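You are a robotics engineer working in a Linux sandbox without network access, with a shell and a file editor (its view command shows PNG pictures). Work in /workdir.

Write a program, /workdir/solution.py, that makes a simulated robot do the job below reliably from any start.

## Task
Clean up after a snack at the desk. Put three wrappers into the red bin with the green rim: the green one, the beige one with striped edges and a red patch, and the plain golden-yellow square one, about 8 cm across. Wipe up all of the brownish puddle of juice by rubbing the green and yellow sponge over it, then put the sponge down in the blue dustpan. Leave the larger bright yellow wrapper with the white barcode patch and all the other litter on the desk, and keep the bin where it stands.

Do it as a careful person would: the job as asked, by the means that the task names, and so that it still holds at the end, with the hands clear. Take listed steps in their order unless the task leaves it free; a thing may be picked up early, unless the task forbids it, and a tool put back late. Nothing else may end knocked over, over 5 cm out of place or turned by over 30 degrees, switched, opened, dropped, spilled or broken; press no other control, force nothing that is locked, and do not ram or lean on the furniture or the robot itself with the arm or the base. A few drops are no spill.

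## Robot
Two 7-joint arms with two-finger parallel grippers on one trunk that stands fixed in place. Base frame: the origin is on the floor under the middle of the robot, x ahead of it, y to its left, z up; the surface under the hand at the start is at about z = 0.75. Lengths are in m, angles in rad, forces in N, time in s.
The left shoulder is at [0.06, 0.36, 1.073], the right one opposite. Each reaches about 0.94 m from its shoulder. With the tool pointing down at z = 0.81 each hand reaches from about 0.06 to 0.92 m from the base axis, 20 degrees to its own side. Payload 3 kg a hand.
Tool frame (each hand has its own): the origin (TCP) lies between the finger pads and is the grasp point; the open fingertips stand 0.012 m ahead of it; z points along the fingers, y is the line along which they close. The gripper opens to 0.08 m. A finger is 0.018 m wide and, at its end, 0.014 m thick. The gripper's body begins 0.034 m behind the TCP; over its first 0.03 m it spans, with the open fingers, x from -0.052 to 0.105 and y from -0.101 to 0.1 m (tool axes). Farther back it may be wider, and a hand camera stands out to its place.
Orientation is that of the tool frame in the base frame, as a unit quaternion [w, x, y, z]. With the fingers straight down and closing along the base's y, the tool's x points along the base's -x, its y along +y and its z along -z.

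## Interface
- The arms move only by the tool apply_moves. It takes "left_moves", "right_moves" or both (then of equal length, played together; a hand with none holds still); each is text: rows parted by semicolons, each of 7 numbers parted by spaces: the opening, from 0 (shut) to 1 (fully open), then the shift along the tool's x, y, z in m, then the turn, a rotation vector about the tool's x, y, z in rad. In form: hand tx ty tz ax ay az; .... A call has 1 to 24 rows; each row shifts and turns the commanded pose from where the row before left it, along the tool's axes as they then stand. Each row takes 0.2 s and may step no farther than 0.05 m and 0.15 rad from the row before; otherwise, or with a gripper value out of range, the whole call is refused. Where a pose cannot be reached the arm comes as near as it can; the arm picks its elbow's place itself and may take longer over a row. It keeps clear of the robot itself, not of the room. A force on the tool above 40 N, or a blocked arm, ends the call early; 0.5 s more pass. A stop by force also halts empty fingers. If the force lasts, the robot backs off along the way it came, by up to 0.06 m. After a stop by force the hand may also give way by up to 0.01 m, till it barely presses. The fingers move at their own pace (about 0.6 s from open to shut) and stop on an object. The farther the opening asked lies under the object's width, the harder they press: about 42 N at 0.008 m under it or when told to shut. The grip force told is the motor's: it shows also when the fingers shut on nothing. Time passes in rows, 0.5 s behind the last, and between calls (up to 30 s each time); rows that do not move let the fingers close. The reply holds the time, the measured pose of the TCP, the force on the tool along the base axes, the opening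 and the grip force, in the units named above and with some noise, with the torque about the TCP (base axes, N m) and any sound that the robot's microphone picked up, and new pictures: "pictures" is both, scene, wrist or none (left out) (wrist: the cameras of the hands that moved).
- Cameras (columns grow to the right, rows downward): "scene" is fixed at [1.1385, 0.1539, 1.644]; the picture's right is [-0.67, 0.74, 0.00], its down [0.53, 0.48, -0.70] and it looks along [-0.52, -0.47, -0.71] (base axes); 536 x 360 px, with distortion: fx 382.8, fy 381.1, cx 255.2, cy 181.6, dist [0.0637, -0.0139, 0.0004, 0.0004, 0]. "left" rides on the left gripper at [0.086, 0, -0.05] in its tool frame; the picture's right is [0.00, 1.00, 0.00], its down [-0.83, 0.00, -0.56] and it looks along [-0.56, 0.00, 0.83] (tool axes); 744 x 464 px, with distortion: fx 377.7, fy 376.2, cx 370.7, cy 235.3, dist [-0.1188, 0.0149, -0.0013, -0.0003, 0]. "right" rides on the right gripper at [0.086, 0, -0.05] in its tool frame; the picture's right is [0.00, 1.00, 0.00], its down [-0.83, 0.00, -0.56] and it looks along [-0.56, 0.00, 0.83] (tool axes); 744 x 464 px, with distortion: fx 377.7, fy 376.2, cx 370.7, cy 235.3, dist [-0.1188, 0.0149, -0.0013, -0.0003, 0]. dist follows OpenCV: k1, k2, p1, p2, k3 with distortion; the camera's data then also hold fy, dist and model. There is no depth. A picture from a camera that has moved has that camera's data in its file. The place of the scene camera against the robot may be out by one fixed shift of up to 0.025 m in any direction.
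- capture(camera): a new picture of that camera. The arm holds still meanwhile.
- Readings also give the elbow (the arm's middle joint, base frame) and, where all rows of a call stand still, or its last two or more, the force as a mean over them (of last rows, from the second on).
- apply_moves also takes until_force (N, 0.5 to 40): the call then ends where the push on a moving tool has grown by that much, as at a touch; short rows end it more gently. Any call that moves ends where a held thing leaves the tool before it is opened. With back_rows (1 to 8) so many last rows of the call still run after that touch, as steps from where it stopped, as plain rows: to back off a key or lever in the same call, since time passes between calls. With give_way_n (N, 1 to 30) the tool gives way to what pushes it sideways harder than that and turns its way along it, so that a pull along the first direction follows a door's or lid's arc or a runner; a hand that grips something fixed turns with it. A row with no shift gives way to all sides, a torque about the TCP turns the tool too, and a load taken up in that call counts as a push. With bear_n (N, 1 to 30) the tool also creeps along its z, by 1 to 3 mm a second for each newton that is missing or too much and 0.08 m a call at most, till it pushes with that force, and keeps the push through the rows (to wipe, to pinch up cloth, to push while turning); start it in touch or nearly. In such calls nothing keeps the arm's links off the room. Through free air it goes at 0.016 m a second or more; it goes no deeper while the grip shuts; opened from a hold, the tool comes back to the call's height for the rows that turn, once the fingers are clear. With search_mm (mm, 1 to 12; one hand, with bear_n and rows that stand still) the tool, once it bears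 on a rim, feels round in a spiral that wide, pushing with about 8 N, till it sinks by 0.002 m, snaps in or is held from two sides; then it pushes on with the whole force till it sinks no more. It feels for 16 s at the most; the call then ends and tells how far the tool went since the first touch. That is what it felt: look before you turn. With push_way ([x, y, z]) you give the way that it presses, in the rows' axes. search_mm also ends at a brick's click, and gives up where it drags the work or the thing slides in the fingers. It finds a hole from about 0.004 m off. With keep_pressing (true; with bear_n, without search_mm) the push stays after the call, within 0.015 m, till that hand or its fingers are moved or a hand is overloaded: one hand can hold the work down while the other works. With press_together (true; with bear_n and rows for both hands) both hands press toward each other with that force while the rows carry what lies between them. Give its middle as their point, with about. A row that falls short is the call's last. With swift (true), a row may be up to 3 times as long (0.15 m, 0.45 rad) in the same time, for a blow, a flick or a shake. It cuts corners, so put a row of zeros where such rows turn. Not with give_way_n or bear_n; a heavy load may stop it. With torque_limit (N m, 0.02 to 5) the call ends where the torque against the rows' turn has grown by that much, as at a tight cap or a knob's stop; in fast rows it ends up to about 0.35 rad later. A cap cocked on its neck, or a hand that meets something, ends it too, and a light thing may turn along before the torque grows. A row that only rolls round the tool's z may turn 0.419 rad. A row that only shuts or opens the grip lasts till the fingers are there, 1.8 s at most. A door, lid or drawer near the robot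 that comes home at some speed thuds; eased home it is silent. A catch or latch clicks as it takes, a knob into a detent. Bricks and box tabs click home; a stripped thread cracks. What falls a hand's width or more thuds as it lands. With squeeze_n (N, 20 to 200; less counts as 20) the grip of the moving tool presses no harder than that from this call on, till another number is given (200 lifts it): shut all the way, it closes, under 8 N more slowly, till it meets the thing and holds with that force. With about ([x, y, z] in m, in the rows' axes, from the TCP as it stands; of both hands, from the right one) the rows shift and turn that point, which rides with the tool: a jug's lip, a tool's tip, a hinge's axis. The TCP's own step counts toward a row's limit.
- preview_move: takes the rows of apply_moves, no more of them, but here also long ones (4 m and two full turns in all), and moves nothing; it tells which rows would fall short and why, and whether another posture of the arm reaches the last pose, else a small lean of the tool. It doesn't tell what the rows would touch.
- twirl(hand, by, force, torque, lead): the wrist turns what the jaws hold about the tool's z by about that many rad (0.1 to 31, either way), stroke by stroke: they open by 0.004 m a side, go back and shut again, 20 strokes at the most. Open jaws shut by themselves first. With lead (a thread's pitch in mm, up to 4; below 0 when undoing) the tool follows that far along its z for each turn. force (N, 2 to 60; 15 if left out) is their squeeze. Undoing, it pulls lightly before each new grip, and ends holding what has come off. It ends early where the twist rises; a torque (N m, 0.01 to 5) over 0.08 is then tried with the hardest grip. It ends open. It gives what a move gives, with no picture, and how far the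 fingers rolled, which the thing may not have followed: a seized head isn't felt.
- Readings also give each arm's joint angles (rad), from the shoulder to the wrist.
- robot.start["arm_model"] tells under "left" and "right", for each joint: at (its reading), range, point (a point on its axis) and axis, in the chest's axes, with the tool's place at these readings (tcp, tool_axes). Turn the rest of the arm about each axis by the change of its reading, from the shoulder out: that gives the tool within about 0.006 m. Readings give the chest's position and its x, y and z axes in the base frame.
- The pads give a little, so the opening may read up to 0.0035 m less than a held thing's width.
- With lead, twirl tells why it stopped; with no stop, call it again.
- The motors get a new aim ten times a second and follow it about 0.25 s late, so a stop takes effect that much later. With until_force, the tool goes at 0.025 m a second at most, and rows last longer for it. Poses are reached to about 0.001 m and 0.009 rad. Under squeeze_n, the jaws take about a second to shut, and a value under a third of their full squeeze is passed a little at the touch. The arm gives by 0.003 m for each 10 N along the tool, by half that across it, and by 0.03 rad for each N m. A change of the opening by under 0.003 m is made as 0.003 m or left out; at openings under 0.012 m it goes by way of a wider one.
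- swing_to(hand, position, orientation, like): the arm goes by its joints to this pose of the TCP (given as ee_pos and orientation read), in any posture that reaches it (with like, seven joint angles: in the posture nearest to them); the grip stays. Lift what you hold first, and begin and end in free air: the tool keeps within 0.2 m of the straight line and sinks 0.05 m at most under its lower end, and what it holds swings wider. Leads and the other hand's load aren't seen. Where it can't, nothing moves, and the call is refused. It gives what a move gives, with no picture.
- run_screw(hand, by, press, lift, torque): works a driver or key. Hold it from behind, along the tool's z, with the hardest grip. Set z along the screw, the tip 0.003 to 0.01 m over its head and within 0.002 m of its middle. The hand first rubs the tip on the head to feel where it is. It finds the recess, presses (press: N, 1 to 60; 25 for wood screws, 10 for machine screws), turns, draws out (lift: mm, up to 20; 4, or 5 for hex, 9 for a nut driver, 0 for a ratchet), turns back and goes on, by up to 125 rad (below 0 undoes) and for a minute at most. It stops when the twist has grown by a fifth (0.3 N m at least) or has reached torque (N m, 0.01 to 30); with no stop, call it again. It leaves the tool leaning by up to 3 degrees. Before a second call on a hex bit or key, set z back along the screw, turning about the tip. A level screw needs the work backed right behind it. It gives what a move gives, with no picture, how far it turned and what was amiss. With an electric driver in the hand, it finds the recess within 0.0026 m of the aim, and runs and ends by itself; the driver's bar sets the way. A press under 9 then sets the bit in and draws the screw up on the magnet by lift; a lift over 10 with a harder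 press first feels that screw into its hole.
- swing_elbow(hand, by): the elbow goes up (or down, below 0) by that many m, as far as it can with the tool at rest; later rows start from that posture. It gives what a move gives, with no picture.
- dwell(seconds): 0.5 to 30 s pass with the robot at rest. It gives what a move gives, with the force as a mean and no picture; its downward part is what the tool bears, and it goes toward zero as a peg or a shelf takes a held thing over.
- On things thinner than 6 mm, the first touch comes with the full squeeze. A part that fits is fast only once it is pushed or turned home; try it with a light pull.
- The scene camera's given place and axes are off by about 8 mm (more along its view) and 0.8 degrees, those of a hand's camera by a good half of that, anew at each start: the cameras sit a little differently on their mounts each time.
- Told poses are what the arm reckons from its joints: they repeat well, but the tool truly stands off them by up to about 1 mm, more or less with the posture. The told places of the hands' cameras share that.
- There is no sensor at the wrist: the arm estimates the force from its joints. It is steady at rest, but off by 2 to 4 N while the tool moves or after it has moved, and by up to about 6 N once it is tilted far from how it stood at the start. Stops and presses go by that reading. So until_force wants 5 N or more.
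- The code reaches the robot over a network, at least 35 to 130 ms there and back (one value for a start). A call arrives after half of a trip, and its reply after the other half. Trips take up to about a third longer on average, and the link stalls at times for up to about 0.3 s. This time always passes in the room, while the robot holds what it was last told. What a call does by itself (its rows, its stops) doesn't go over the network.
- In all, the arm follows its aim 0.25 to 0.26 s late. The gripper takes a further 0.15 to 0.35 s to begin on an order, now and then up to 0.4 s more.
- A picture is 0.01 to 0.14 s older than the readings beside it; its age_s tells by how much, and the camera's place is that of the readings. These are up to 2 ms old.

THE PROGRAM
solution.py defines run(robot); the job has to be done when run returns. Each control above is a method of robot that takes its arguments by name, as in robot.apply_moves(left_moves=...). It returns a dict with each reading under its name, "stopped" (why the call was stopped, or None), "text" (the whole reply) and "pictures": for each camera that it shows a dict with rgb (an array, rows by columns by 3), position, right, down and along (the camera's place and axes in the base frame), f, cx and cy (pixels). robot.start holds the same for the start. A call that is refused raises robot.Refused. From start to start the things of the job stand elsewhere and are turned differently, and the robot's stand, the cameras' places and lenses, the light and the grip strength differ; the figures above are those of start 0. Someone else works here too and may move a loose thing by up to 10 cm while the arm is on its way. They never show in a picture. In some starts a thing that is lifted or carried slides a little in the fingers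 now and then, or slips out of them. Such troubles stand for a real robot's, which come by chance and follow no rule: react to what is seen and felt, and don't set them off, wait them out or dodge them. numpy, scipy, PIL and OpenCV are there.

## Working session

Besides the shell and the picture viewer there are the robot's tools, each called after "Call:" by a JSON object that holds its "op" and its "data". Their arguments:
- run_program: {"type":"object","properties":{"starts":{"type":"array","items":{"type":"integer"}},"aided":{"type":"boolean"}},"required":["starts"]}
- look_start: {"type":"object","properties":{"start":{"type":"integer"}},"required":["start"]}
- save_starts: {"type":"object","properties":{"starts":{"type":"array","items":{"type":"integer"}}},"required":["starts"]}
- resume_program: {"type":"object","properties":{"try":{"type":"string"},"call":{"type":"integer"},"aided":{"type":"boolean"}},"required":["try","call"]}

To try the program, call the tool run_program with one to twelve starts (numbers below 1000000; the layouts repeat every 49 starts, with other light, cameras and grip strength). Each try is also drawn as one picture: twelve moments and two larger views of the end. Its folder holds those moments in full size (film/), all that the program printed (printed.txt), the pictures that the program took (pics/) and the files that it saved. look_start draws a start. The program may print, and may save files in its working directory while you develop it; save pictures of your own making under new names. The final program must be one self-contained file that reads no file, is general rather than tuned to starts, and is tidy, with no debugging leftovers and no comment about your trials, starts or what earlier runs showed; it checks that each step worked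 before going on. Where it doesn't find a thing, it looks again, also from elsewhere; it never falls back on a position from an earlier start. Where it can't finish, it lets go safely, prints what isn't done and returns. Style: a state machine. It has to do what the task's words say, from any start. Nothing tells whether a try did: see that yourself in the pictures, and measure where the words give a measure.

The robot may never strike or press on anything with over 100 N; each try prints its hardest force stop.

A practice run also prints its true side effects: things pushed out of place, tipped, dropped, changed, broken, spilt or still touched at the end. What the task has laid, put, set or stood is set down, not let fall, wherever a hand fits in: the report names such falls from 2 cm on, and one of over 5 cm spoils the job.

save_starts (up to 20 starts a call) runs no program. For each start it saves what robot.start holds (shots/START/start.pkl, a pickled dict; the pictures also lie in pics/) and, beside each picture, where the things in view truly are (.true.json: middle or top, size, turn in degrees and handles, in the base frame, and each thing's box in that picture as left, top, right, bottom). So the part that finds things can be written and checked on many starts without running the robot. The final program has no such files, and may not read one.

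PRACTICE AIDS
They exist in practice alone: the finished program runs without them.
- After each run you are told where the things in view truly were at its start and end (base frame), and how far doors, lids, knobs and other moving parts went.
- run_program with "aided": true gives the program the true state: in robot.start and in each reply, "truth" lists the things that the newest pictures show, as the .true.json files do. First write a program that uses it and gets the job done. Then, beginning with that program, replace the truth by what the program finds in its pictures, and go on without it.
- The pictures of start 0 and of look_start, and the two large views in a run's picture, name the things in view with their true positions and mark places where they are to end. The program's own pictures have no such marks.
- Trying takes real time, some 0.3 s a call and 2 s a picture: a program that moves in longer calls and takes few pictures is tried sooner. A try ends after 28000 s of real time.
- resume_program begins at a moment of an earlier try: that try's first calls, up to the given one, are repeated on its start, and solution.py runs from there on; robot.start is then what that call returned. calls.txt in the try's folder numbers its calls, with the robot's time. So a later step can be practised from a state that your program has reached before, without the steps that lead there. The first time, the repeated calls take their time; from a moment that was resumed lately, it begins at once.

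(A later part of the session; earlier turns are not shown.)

```bash
cd /workdir; cat dev/p1_base.py dev/p2_see.py
```

```text
"""Cleans up a desk: three wrappers into the bin, the juice wiped up, the sponge into the dustpan.

The hand cameras find the things by colour and shape. Each pose of the hand is chosen among
many for reach and for clearance from what stands about. A state machine runs the steps, checks
each one by touch and by sight, and repeats what did not work.
"""
from collections import Counter
from contextlib import suppress
from dataclasses import dataclass, field
from enum import Enum, auto

import cv2
import numpy as np
from scipy import ndimage, optimize
from scipy.spatial import distance
from scipy.spatial.transform import Rotation

# Lengths are in m, angles in rad, forces in N.
DESK = 0.75
UP = np.array([0.0, 0.0, 1.0])
RANDOM = np.random.default_rng(0)

FINGERS_DOWN = np.diag([-1.0, 1.0, -1.0])
FULL_OPENING = 0.08
FINGERTIP = 0.012
WRIST_BEHIND_TCP = 0.207
WRIST_RANGE = 0.80
CAMERA_PLACE = np.array([0.086, 0.0, -0.05])
CAMERA_SLANT = 0.598
# The outline of the white side of a fully open finger, as y and z in the tool frame.
FINGER_OUTLINE = [(0.0395, -0.0123), (0.0493, -0.0026), (0.0493, 0.0117), (0.0540, 0.0117),
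                  (0.0540, -0.0011), (0.0645, -0.0180)]
FINGER_SIDE = 0.009

BIN_TOP = DESK + 0.202
BIN_MOUTH = 0.090
BIN_RIM = 0.112
SPONGE_HALF = np.array([0.046, 0.031, 0.016])
CAP_HEIGHT = DESK + 0.244
RAIL_TOP = DESK + 0.130

# The dustpan's own frame: the origin is the middle of its floor, x runs towards the handle.
PAN_HALF = np.array([0.069, 0.084])
PAN_FLOOR = 0.003
PAN_WALL = 0.055
PAN_LIP = 0.022
PAN_HANDLE = 0.106


# ---------------------------------------------------------------------------------- geometry

def heading(angle):
    """Level unit vectors at these angles from the base's x."""
    return np.stack([np.cos(angle), np.sin(angle), np.zeros_like(angle)], axis=-1)


def along(angle, ahead, aside=0.0):
    """Level vectors given by their parts along a bearing and to the left of it."""
    return (heading(angle) * np.asarray(ahead)[..., None]
            + heading(angle + np.pi / 2) * np.asarray(aside)[..., None])


def bearing(vector):
    return np.arctan2(vector[..., 1], vector[..., 0])


def wrapped(angle, period=2 * np.pi):
    return (angle + period / 2) % period - period / 2


def turned(vector):
    return Rotation.from_rotvec(vector).as_matrix()


def at_height(point, z):
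    return np.array([point[0], point[1], z])


def level_distance(a, b):
    return np.linalg.norm(np.asarray(a)[..., :2] - np.asarray(b)[..., :2], axis=-1)


def poses(position, yaw, ahead=0.0, aside=0.0):
    """Poses of the hand as x, y, z, yaw and a level vector for its lean.

    At zero lean the fingers point down and the camera faces `yaw`. The fingertips lean `ahead`
    along that bearing and `aside` to the left of it.
    """
    yaw = np.asarray(yaw, float)
    lean = along(yaw, ahead, aside)[..., :2]
    position = np.broadcast_to(position, yaw.shape + (3,))
    return np.concatenate([position, yaw[..., None], lean], axis=-1)


def tool_axes(pose):
    tilt = turned(np.stack([pose[..., 5], -pose[..., 4], 0 * pose[..., 3]], axis=-1))
    return tilt @ turned(UP * pose[..., 3:4]) @ FINGERS_DOWN


def carrying(pose, point, place):
    """The poses shifted so that a point of the tool frame comes to lie at `place`."""
    offset = (tool_axes(pose) @ np.asarray(point)[..., None])[..., 0]
    return np.concatenate([place - offset, pose[..., 3:]], axis=-1)


def raised(pose, by):
    return pose + [0, 0, by, 0, 0, 0]


def combinations(*choices):
    return [grid.ravel() for grid in np.meshgrid(*choices, indexing="ij")]


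def ring(centre, radius, z, spacing=0.015):
    angles = np.linspace(0, 2 * np.pi, int(2 * np.pi * radius / spacing) + 4, endpoint=False)
    return at_height(centre, z) + radius * heading(angles)


def chain(*points, spacing=0.008):
    """Points along the straight lines from each of the given points to the next."""
    return np.vstack([np.linspace(a, b, int(np.linalg.norm(np.subtract(b, a)) / spacing) + 2)
                      for a, b in zip(points, points[1:])])


def corners(low, high):
    return np.stack(combinations(*zip(low, high)), axis=1)


# -------------------------------------------------------------------------------------- sight

UNSEEN, PLAIN, BARE, RED, GREEN, TEAL, YELLOW, BEIGE, BROWN, BLUE, PINK, PALE = range(12)

# Hue (degrees), saturation and brightness once the bare desk has been made white.
COLOURS = [
    (BEIGE, (25, 75), (0.13, 0.42), (0.95, 9)),
    (BEIGE, (25, 110), (0.06, 0.42), (1.25, 9)),
    (RED, (335, 372), (0.45, 1), (0.10, 9)),
    (GREEN, (85, 162), (0.24, 1), (0.15, 9)),
    (TEAL, (162, 194), (0.20, 1), (0.35, 9)),
    (YELLOW, (38, 72), (0.42, 1), (0.45, 9)),
    (BROWN, (17, 38), (0.33, 1), (0.45, 9)),
    (BLUE, (194, 230), (0.34, 1), (0.25, 9)),
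    (PINK, (295, 340), (0.24, 0.6), (0.90, 9)),
]

# What a wrapper can be mistaken for when only a part of that thing shows.
LOOK_ALIKES = {"green wrapper": ["sponge"], "golden wrapper": ["sponge", "large wrapper"]}

# A chart is a picture redrawn on a level plane: its rows run along x, its columns along y.
CELL = 0.002
CHART_ORIGIN = np.array([0.1, -0.9])
CHART = CHART_ORIGIN + CELL * np.stack(np.mgrid[:600, :750], axis=-1).astype(np.float32)


def disc(radius):
    size = 2 * int(round(radius / CELL)) + 1
    return cv2.getStructuringElement(cv2.MORPH_ELLIPSE, (size, size))


def grown(mask, radius):
    return cv2.dilate(mask.astype(np.uint8), disc(radius)) > 0


def shrunk(mask, radius):
    return cv2.erode(mask.astype(np.uint8), disc(radius)) > 0


def blobs(mask, least_area):
    """The connected parts of a chart mask, the largest first."""
    _, index, stats, _ = cv2.connectedComponentsWithStats(mask.astype(np.uint8))
    areas = stats[1:, cv2.CC_STAT_AREA] * CELL ** 2
    return [index == k + 1 for k in np.argsort(-areas) if areas[k] >= least_area]


def convex(mask):
    hull = np.zeros(mask.shape, np.uint8)
    cv2.fillConvexPoly(hull, cv2.convexHull(cv2.findNonZero(mask.astype(np.uint8))), 1)
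    return hull > 0


def pixels_of(picture, local):
    """Where points, given in the camera's axes, lie in its picture."""
    k1, k2, p1, p2, k3 = (float(k) for k in picture["dist"])
    depth = np.maximum(local[..., 2], 1e-3)
    x, y = np.clip(local[..., 0] / depth, -2, 2), np.clip(local[..., 1] / depth, -2, 2)
    r2 = x * x + y * y
    scale = np.maximum(1 + r2 * (k1 + r2 * (k2 + r2 * k3)), 0.7)
    across = x * scale + 2 * p1 * x * y + p2 * (r2 + 2 * x * x)
    down = y * scale + p1 * (r2 + 2 * y * y) + 2 * p2 * x * y
    return np.stack([picture["cx"] + picture["f"] * across,
                     picture["cy"] + picture["fy"] * down], axis=-1)


def hand_pixels(picture, points, shift):
    """Where points of the tool frame lie in the picture of a camera `shift` off its told place."""
    sine, cosine = np.sin(CAMERA_SLANT), np.cos(CAMERA_SLANT)
    axes = np.array([[0, 1, 0], [-cosine, 0, -sine], [-sine, 0, cosine]])
    return pixels_of(picture, (points - CAMERA_PLACE) @ axes.T - shift)


def find_camera_shift(picture):
    """How well the open fingers show, and how far they put the camera off its told place."""
    brightness = np.log(cv2.GaussianBlur(picture["rgb"].mean(axis=2), (0, 0), 0.8) + 1)
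    outline = chain(*FINGER_OUTLINE, spacing=0.0015)
    inward = heading(bearing(np.gradient(outline, axis=0)) - np.pi / 2)[:, :2]
    shift = np.zeros(3)
    for step, count, gap in ((0.0015, 8, 0.0012), (0.0004, 5, 0.0005)):
        y, z = np.stack([outline + gap * inward, outline - gap * inward]).T
        points = np.vstack([np.stack([FINGER_SIDE + 0 * y, y * s, z], axis=-1) for s in (-1, 1)])
        offsets = step * np.arange(-count, count + 1)
        shifts = shift + np.stack(combinations(offsets, offsets, 1.6 * offsets), axis=1)
        columns, rows = hand_pixels(picture, points, shifts[:, None, None]).T
        inside, outside = ndimage.map_coordinates(brightness, [rows, columns], order=1,
                                                  mode="nearest")
        contrast = np.clip(inside - outside, -0.3, 0.8).mean(axis=0)
        shift = shifts[contrast.argmax()]
    return contrast.max(), shift


class View:
    """One picture of a hand camera, its pixels labelled by colour."""

    def __init__(self, picture, shift, opening, load):
        self.picture = picture
        self.axes = np.array([picture[k] for k in ("right", "down", "along")], np.float32)
        self.eye = np.array(picture["position"], float) + shift @ self.axes
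        self.rgb = cv2.GaussianBlur(picture["rgb"].astype(np.float32), (0, 0), 0.8) + 1
        self.free = self._free_of_hand(shift, opening, load)
        grey = self.rgb.mean(axis=2)
        spread = cv2.blur(grey ** 2, (9, 9)) - cv2.blur(grey, (9, 9)) ** 2
        self.smooth = spread < (0.05 * grey) ** 2 + 4
        self.hsv = self.labels = None
        self._lookup = {}

    def _free_of_hand(self, shift, opening, load):
        """The pixels that neither the fingers nor what they hold can cover."""
        inner = opening / 2 - 0.004
        shapes = [np.vstack([
            corners([-0.012, side * inner, -0.012], [0.012, side * (inner + 0.022), 0.015]),
            corners([-0.012, side * inner, -0.034], [0.012, side * (inner + 0.038), -0.015])])
            for side in (-1, 1)]
        if load is not None:
            shapes.append(load.outline())
        free = np.ones(self.rgb.shape[:2], np.uint8)
        for shape in shapes:
            outline = hand_pixels(self.picture, shape, shift)
            cv2.fillConvexPoly(free, cv2.convexHull(outline.astype(np.int32)), 0)
        return free > 0

    def chart(self, image, z=DESK):
        """A pixel image redrawn on the plane at height z, 0 where the picture does not reach."""
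        if z not in self._lookup:
            local = ((CHART - self.eye[:2].astype(np.float32)) @ self.axes[:, :2].T
                     + np.float32(z - self.eye[2]) * self.axes[:, 2])
            pixels = pixels_of(self.picture, local).astype(np.float32)
            pixels[local[..., 2] < 0.02] = -10
            self._lookup[z] = pixels
        if image.dtype == bool:
            return self.chart(image.astype(np.uint8), z) > 0
        return cv2.remap(image, self._lookup[z], None, cv2.INTER_NEAREST)

    def label(self, desk_colour):
        self.hsv = cv2.cvtColor(self.rgb / np.float32(desk_colour), cv2.COLOR_RGB2HSV)
        hue, saturation, value = cv2.split(self.hsv)
        self.labels = np.full(hue.shape, PLAIN, np.uint8)
        self.labels[value > 1.25] = PALE
        self.labels[self.smooth & (saturation < 0.14) & (value > 0.68) & (value < 1.6)] = BARE
        for colour, hues, saturations, values in COLOURS:
            self.labels[((hue - hues[0]) % 360 < hues[1] - hues[0])
                        & (saturation > saturations[0]) & (saturation <= saturations[1])
                        & (value > values[0]) & (value < values[1])] = colour
        self.labels[~self.free] = UNSEEN

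    def behind(self, centre, radius, bottom, top):
        """The part of the desk's chart that an upright cylinder covers or hides."""
        rays = CHART - self.eye[:2].astype(np.float32)
        to_centre = (centre[:2] - self.eye[:2]).astype(np.float32)
        first, last = ((self.eye[2] - z) / (self.eye[2] - DESK) for z in (top, bottom))
        share = np.clip(rays @ to_centre / ((rays * rays).sum(axis=2) + 1e-9), max(first, 0), last)
        return (np.linalg.norm(rays * share[..., None] - to_centre, axis=2) < radius) & (last > 0)


class Fit:
    """Matches a model, a list of convex parts with their colours, against a chart."""

    def __init__(self, view, labels, z, seed, span):
        corner = np.maximum(((seed[:2] - span - CHART_ORIGIN) / CELL).astype(int), 0)
        size = int(2 * span / CELL)
        self.window = np.s_[corner[0]:corner[0] + size, corner[1]:corner[1] + size]
        self.origin = CHART_ORIGIN + corner * CELL
        self.labels, self.eye, self.z = labels[self.window], view.eye, z
        self.seen = self.labels != UNSEEN

    def draw(self, parts, pose):
        canvas = np.zeros(self.labels.shape, np.uint8)
        cosine, sine = np.cos(pose[2]), np.sin(pose[2])
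        for points, colour in parts:
            level = points[:, :2] @ [[cosine, sine], [-sine, cosine]] + pose[:2] - self.eye[:2]
            stretch = (self.eye[2] - self.z) / np.maximum(self.eye[2] - points[:, 2:], 0.01)
            cells = (self.eye[:2] + level * stretch - self.origin)[:, ::-1] / CELL
            cv2.fillConvexPoly(canvas, cv2.convexHull(np.int32(cells * 16)), colour, shift=4)
        return canvas

    def tally(self, parts, pose):
        """How many cells agree with the model, how many are in view, and how many it has."""
        canvas = self.draw(parts, pose)
        coloured = canvas > PLAIN
        return (np.count_nonzero(coloured & (canvas == self.labels)),
                np.count_nonzero(coloured & self.seen), np.count_nonzero(coloured))

    def cost(self, parts, pose):
        agree, in_view, _ = self.tally(parts, pose)
        return in_view - 2 * agree

    def judge(self, parts, pose):
        """The share of the model's visible part that agrees, and the share that is in view."""
        agree, in_view, whole = self.tally(parts, pose)
        return agree / max(in_view, 1), in_view / max(whole, 1)

    def best(self, parts, starts, keep=3):
        """The best pose, as x, y and yaw, that is reached from the most promising starts."""
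        def refine(pose):
            simplex = np.vstack([pose, pose + np.diag([0.012, 0.012, 0.15])])
            return optimize.minimize(lambda p: self.cost(parts, p), pose, method="Nelder-Mead",
                                     options={"initial_simplex": simplex, "xatol": 1e-3,
                                              "fatol": 1, "maxfev": 150})

        starts = sorted(starts, key=lambda pose: self.cost(parts, pose))[:keep]
        return refine(min(map(refine, starts), key=lambda found: found.fun).x).x

    def silhouette(self, parts, pose):
        mask = np.zeros(CHART.shape[:2], bool)
        mask[self.window] = self.draw(parts, pose) > 0
        return mask


@dataclass
class Sighting:
    """Where a thing was seen; `doubt` grows with the range and with how much of it was hidden."""
    centre: np.ndarray
    doubt: float
    whole: bool = True
    yaw: float = 0.0
    half: np.ndarray = None
    mask: np.ndarray = field(default=None, repr=False)


def sighting(view, centre, share_seen, **more):
    reach = np.linalg.norm(centre - view.eye)
    doubt = 0.002 + 0.012 * reach ** 2 / (view.eye[2] - centre[2]) + 0.03 * (1 - share_seen)
    return Sighting(centre, doubt, share_seen > 0.9, **more)


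def starts_around(seed, offsets, yaws):
    x, y, yaw = combinations(offsets, offsets, yaws)
    return list(np.stack([seed[0] + x, seed[1] + y, yaw], axis=1))


def find_bin(view):
    if view.eye[2] < BIN_TOP + 0.07:
        return None
    labels = view.chart(view.labels, BIN_TOP)
    radii = np.hypot(*np.mgrid[-30:31, -30:31]) * 2 * CELL
    rim, mouth = (radii > BIN_MOUTH) & (radii < BIN_RIM), radii < BIN_MOUTH
    match = sum(cv2.filter2D(np.float32(labels[::2, ::2] == colour), -1, shape / shape.sum())
                for colour, shape in ((GREEN, rim), (RED, mouth)))
    if match.max() < 0.55:
        return None
    seed = CHART[::2, ::2][np.unravel_index(match.argmax(), match.shape)]
    circles = [(0.072, DESK), (0.095, BIN_TOP - 0.028), (BIN_RIM, BIN_TOP - 0.026),
               (0.108, BIN_TOP - 0.005), (BIN_MOUTH, BIN_TOP - 0.005)]
    foot, neck, skirt, crown, inner = (ring((0, 0), r, z, 0.02) for r, z in circles)
    parts = [(np.vstack([foot, neck]), RED), (np.vstack([skirt, crown]), GREEN), (inner, RED)]
    fit = Fit(view, labels, BIN_TOP, seed, 0.16)
    pose = fit.best(parts, [np.r_[seed, 0.0]])
    agreement, share = fit.judge(parts, pose)
    if agreement < 0.7 or share < 0.35:
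        return None
    return sighting(view, at_height(pose, BIN_TOP), share)


def find_tumbler(view):
    """The tall tumbler, by its pink cap."""
    if view.eye[2] < CAP_HEIGHT + 0.12:
        return None
    labels = view.chart(view.labels, CAP_HEIGHT)
    for cap in blobs(shrunk(labels == PINK, 0.006), 0.0002):
        if cap.sum() * CELL ** 2 < 0.004 and (labels[grown(cap, 0.06)] == TEAL).sum() > 40:
            share = np.mean(labels[grown(cap, 0.02)] != UNSEEN)
            return sighting(view, at_height(CHART[cap].mean(axis=0), CAP_HEIGHT), share)
    return None


def find_rail(view):
    """The rail along the desk's back, by the straight lower edge of the reddish board above it."""
    if view.eye[2] < RAIL_TOP + 0.25:
        return None
    labels = view.chart(view.labels, RAIL_TOP)
    redness = view.chart(np.log(view.rgb[..., 0] / view.rgb[..., 1]), RAIL_TOP)
    plain = np.isin(labels, (PLAIN, BARE, BEIGE, PALE))[::2, ::2]
    points, redness = CHART[::2, ::2][plain], redness[::2, ::2][plain]
    best = (0.1, None)
    for yaw in np.linspace(-0.3, 0.3, 31):
        rows = ((points @ heading(yaw)[:2] + 0.5) / (2 * CELL)).astype(int)
        count, total = (ndimage.uniform_filter1d(np.bincount(rows, weights, 500).astype(float), 5)
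                        for weights in (None, redness))
        mean = total / np.maximum(count, 1)
        step = np.where(np.minimum(count[6:], count[:-6]) > 60, mean[6:] - mean[:-6], 0)
        if step.max() > best[0]:
            edge = points[np.abs(rows - step.argmax() - 3) <= 1].mean(axis=0)
            front = at_height(edge, RAIL_TOP) - 0.042 * heading(yaw)
            best = (step.max(), sighting(view, front, 1.0, yaw=yaw))
    return best[1]


def pan_parts():
    (x, y), floor, top = PAN_HALF, DESK + PAN_FLOOR, DESK + PAN_WALL
    sides = [np.array([[-x, s, DESK], [-x, s, DESK + 0.008], [x - 0.028, s, top], [x, s, top],
                       [x, s, DESK]]) for s in (-y, y)]
    parts = [corners([-x + PAN_LIP, -y, floor], [x, y, floor]), corners([x, -y, DESK], [x, y, top]),
             corners([x, -0.008, top - 0.019], [x + PAN_HANDLE, 0.008, top - 0.004]), *sides]
    return [(points, BLUE) for points in parts]


def find_pan(view, labels, known):
    """A view of under half of the dustpan can only bear out the place where it is known to be."""
    parts = pan_parts()
    before = [] if known is None else [np.r_[known.centre[:2], known.yaw]]
    for blob in blobs(shrunk(labels == BLUE, 0.004), 0.003)[:2]:
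        seed = CHART[blob].mean(axis=0)
        fit = Fit(view, labels, DESK, seed, 0.26)
        starts = starts_around(seed, [-0.03, 0, 0.03], np.arange(0, 2 * np.pi, np.pi / 12))
        for pose, least_share in zip([fit.best(parts, starts + before, keep=6)] + before,
                                     (0.55, 0.2)):
            (agreement, share), mask = fit.judge(parts, pose), fit.silhouette(parts, pose)
            if agreement > 0.65 and share > least_share and mask[blob].mean() > 0.85:
                return sighting(view, at_height(pose, DESK), share, yaw=pose[2], mask=mask)
    return None


def sponge_models():
    """The sponge lying green side up, green side down, and on its long edge."""
    (x, y, z), pad = SPONGE_HALF, 0.007
    top = DESK + 2 * z
    upright = [(corners([-x, -y, DESK], [x, y, top]), YELLOW),
               (corners([-x, -y, top - pad], [x, y, top]), GREEN)]
    flipped = [(corners([-x, -y, DESK], [x, y, DESK + pad]), GREEN),
               (corners([-x, -y, DESK + pad], [x, y, top]), YELLOW)]
    foam = (corners([-x, -z, DESK], [x, z - pad, DESK + 2 * y]), YELLOW)
    scourer = (corners([-x, z - pad, DESK], [x, z, DESK + 2 * y]), GREEN)
    on_edge = SPONGE_HALF[[0, 2, 1]]
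    return [(upright, SPONGE_HALF), (flipped, SPONGE_HALF),
            ([foam, scourer], on_edge), ([scourer, foam], on_edge)]


def find_sponge(view, labels):
    """The sponge is the box of its size whose faces are evenly coloured, unlike crumpled foil."""
    labels = np.where((labels == BEIGE) & view.chart(view.hsv[..., 1] > 0.26), YELLOW, labels)
    coloured = np.isin(labels, (GREEN, YELLOW))
    even = coloured & view.chart(view.smooth)
    best = (0.0, None)
    for blob in blobs(shrunk(even, 0.004), 0.0005)[:3]:
        seed = CHART[blob].mean(axis=0)
        fit = Fit(view, labels, DESK, seed, 0.14)
        under = seed + (view.eye[:2] - seed) * 2 * SPONGE_HALF[2] / (view.eye[2] - DESK)
        starts = starts_around(under, [-0.012, 0, 0.012], np.arange(0, 2 * np.pi, np.pi / 8))
        for parts, half in sponge_models():
            pose = fit.best(parts, starts, keep=2)
            (agreement, share), mask = fit.judge(parts, pose), fit.silhouette(parts, pose)
            fringe = grown(mask, 0.010) & ~grown(mask, 0.004) & (labels != UNSEEN)
            quality = agreement - 0.5 * coloured[fringe].sum() / max(fringe.sum(), 1)
            if quality > max(best[0], 0.72) and share > 0.6:
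                best = (quality, sighting(view, at_height(pose, DESK + half[2]), share,
                                          yaw=pose[2], half=half, mask=mask))
            if quality > 0.85 and share > 0.6:
                return best[1]
    return best[1]


def flat_sighting(view, labels, mask):
    share = 1 - 2 * np.mean(labels[grown(mask, 0.006) & ~mask] == UNSEEN)
    centre = CHART[mask].mean(axis=0)
    centre += (view.eye[:2] - centre) * 0.005 / (view.eye[2] - DESK)
    return sighting(view, at_height(centre, DESK), share, mask=mask)


def patches(view, labels, colours, gap):
    """Flat patches of these colours on the desk, bridged over gaps, each with its area."""
    mask = shrunk(grown(np.isin(labels, colours), gap), gap)
    for blob in map(convex, blobs(grown(shrunk(mask, 0.004), 0.004), 0.001)):
        if np.count_nonzero(labels[grown(blob, 0.03) & ~blob] == BARE) * CELL ** 2 > 0.0005:
            yield flat_sighting(view, labels, blob), blob.sum() * CELL ** 2


def find_flat_things(view, labels):
    """The wrappers and the puddle. The two yellow wrappers differ in length."""
    found = {}
    saturation, even = view.chart(view.hsv[..., 1].copy()), view.chart(view.smooth)
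    for thing, area in patches(view, labels, (GREEN,), 0.006):
        if 0.0018 < area < 0.007 and thing.whole and np.mean(even[thing.mask]) < 0.4:
            found.setdefault("green wrapper", thing)
    for thing, area in patches(view, labels, (YELLOW,), 0.004):
        length = max(cv2.minAreaRect(np.float32(CHART[thing.mask]))[1])
        if length > 0.1:
            if 0.0066 < area < 0.013:
                found.setdefault("large wrapper", thing)
        elif area > 0.0024 and thing.whole and np.median(saturation[thing.mask]) > 0.6:
            found.setdefault("golden wrapper", thing)
    for ground in ((BEIGE, PALE), (BEIGE,)):
        for thing, area in patches(view, labels, (TEAL, RED, *ground), 0.008):
            teal, red, beige = (np.mean(labels[thing.mask] == c) for c in (TEAL, RED, BEIGE))
            marks = sum((0.015 < teal < 0.4, 0.015 < red < 0.4, beige > 0.2))
            if 0.003 < area < 0.013 and marks >= 2:
                found.setdefault("beige wrapper", thing)
    for thing, area in patches(view, labels, (BROWN,), 0.002):
        if area < 0.02 and np.mean(labels[thing.mask] == BROWN) > 0.7:
            found.setdefault("puddle", thing)
    return found


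def bin_contents(view, mouth):
    """The area of each colour that shows through the bin's mouth."""
    inside = level_distance(CHART, mouth) < BIN_MOUTH - 0.014
    return np.bincount(view.chart(view.labels, BIN_TOP)[inside], minlength=PALE + 1) * CELL ** 2


def juice_left(view, labels, stain):
    """Where a stain's place is still browner than the desk around it, and what was not in view."""
    visible = shrunk(labels != UNSEEN, 0.004)
    around = grown(stain.mask, 0.035) & ~grown(stain.mask, 0.012) & (labels == BARE)
    if not around.any():
        return np.zeros_like(visible), stain.mask
    brownness = cv2.blur(view.chart(np.log(view.rgb[..., 0] / view.rgb[..., 2])), (3, 3))
    film = (brownness > np.median(brownness[around]) + 0.04) & visible & grown(stain.mask, 0.012)
    return grown(shrunk(film, 0.004), 0.004), stain.mask & ~visible


class Scene:
    """What is known of the desk, kept up to date from every picture."""

    def __init__(self):
        self.things = {}
        self.bare = np.zeros(CHART.shape[:2], bool)
        self.desk_colour, self.rails = {}, []
        self.camera_fits = {side: [(0.3, np.zeros(3))] for side in ("left", "right")}

    def take_in(self, side, picture, opening, load=None):
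        """Reads a picture; returns the view and the things that it shows."""
        if opening > FULL_OPENING - 0.001:
            self.camera_fits[side].append(find_camera_shift(picture))
        _, shift = max(self.camera_fits[side], key=lambda fit: fit[0])
        view = View(picture, shift, opening, load)
        view.label(self._desk_colour(side, view))
        seen = {}
        self._note(seen, "bin", find_bin(view))
        self._note(seen, "tumbler", find_tumbler(view))
        if load is None:
            self._note_rail(find_rail(view))
        labels = self.desk_chart(view)
        self._note(seen, "dustpan", find_pan(view, labels, self.things.get("dustpan")))
        if load is None:
            self._take_in_small_things(view, labels, seen)
        return view, seen

    def _take_in_small_things(self, view, labels, seen):
        """Only with an empty hand: a load could be taken for something on the desk."""
        self.bare |= shrunk(labels == BARE, 0.01)
        self._note(seen, "sponge", find_sponge(view, labels))
        if "sponge" in seen:
            labels[grown(seen["sponge"].mask, 0.004)] = PLAIN
        for name, thing in find_flat_things(view, labels).items():
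            if all(level_distance(thing.centre, self.things[other].centre) > 0.045
                   for other in LOOK_ALIKES.get(name, ()) if other in self.things):
                self._note(seen, name, thing)

    def _desk_colour(self, side, view):
        """The colour of the bare desk in this picture, which stands for the light's colour."""
        colours = view.chart(view.rgb)
        usable = view.chart(view.smooth & view.free)
        if not self.bare.any():
            usable &= level_distance(CHART, view.eye + 0.25 * heading(0.0)) < 0.25
        else:
            usable &= self.bare
        if side in self.desk_colour:
            ratio = np.log(colours[usable] / self.desk_colour[side])
            usable[usable] = (np.ptp(ratio, axis=1) < 0.25) & (np.abs(ratio[:, 1]) < 0.6)
        if usable.sum() * CELL ** 2 > 0.004:
            colour = np.median(colours[usable], axis=0)
            self.desk_colour.setdefault(side, colour)
            return colour
        return self.desk_colour.get(side, np.median(view.rgb[view.smooth], axis=0))

    def _note(self, seen, name, thing):
        """A sighting replaces the older one if it is surer, or if the thing has moved."""
        if thing is None:
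            return
        seen[name], old = thing, self.things.get(name)
        if (old is None or thing.doubt <= old.doubt
                or old.doubt + thing.doubt < level_distance(old.centre, thing.centre) < 0.2):
            self.things[name] = thing

    def _note_rail(self, rail):
        """The rail cannot move, so the median of its sightings counts."""
        if rail is not None:
            self.rails.append(rail)
            self.rails.sort(key=lambda seen: seen.centre @ heading(seen.yaw))
            self.things["rail"] = self.rails[(len(self.rails) - 1) // 2]

    def bare_now(self):
        """The part of the desk that was seen bare and that nothing has come to lie on since."""
        masks = [thing.mask for thing in self.things.values() if thing.mask is not None]
        return self.bare & ~np.any(masks, axis=0)

    def desk_chart(self, view):
        """The colour labels on the desk's plane, without what the tall things hide."""
        labels = view.chart(view.labels)
        for name, *cylinder in (("bin", 0.088, DESK, BIN_TOP), ("bin", 0.101, DESK + 0.08, BIN_TOP),
                                ("bin", BIN_RIM + 0.006, BIN_TOP - 0.035, BIN_TOP),
                                ("tumbler", 0.07, DESK, CAP_HEIGHT + 0.04)):
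            if name in self.things:
                labels[view.behind(self.things[name].centre, *cylinder)] = UNSEEN
        if "rail" in self.things:
            rail = self.things["rail"]
            ahead = heading(rail.yaw)[:2]
            gap = (rail.centre[:2] - view.eye[:2]) @ ahead
            stretch = (view.eye[2] - DESK) / max(view.eye[2] - DESK - 0.057, 0.01)
            labels[(CHART - view.eye[:2]) @ ahead > min(gap * stretch, gap + 0.1)] = UNSEEN
        return labels
```

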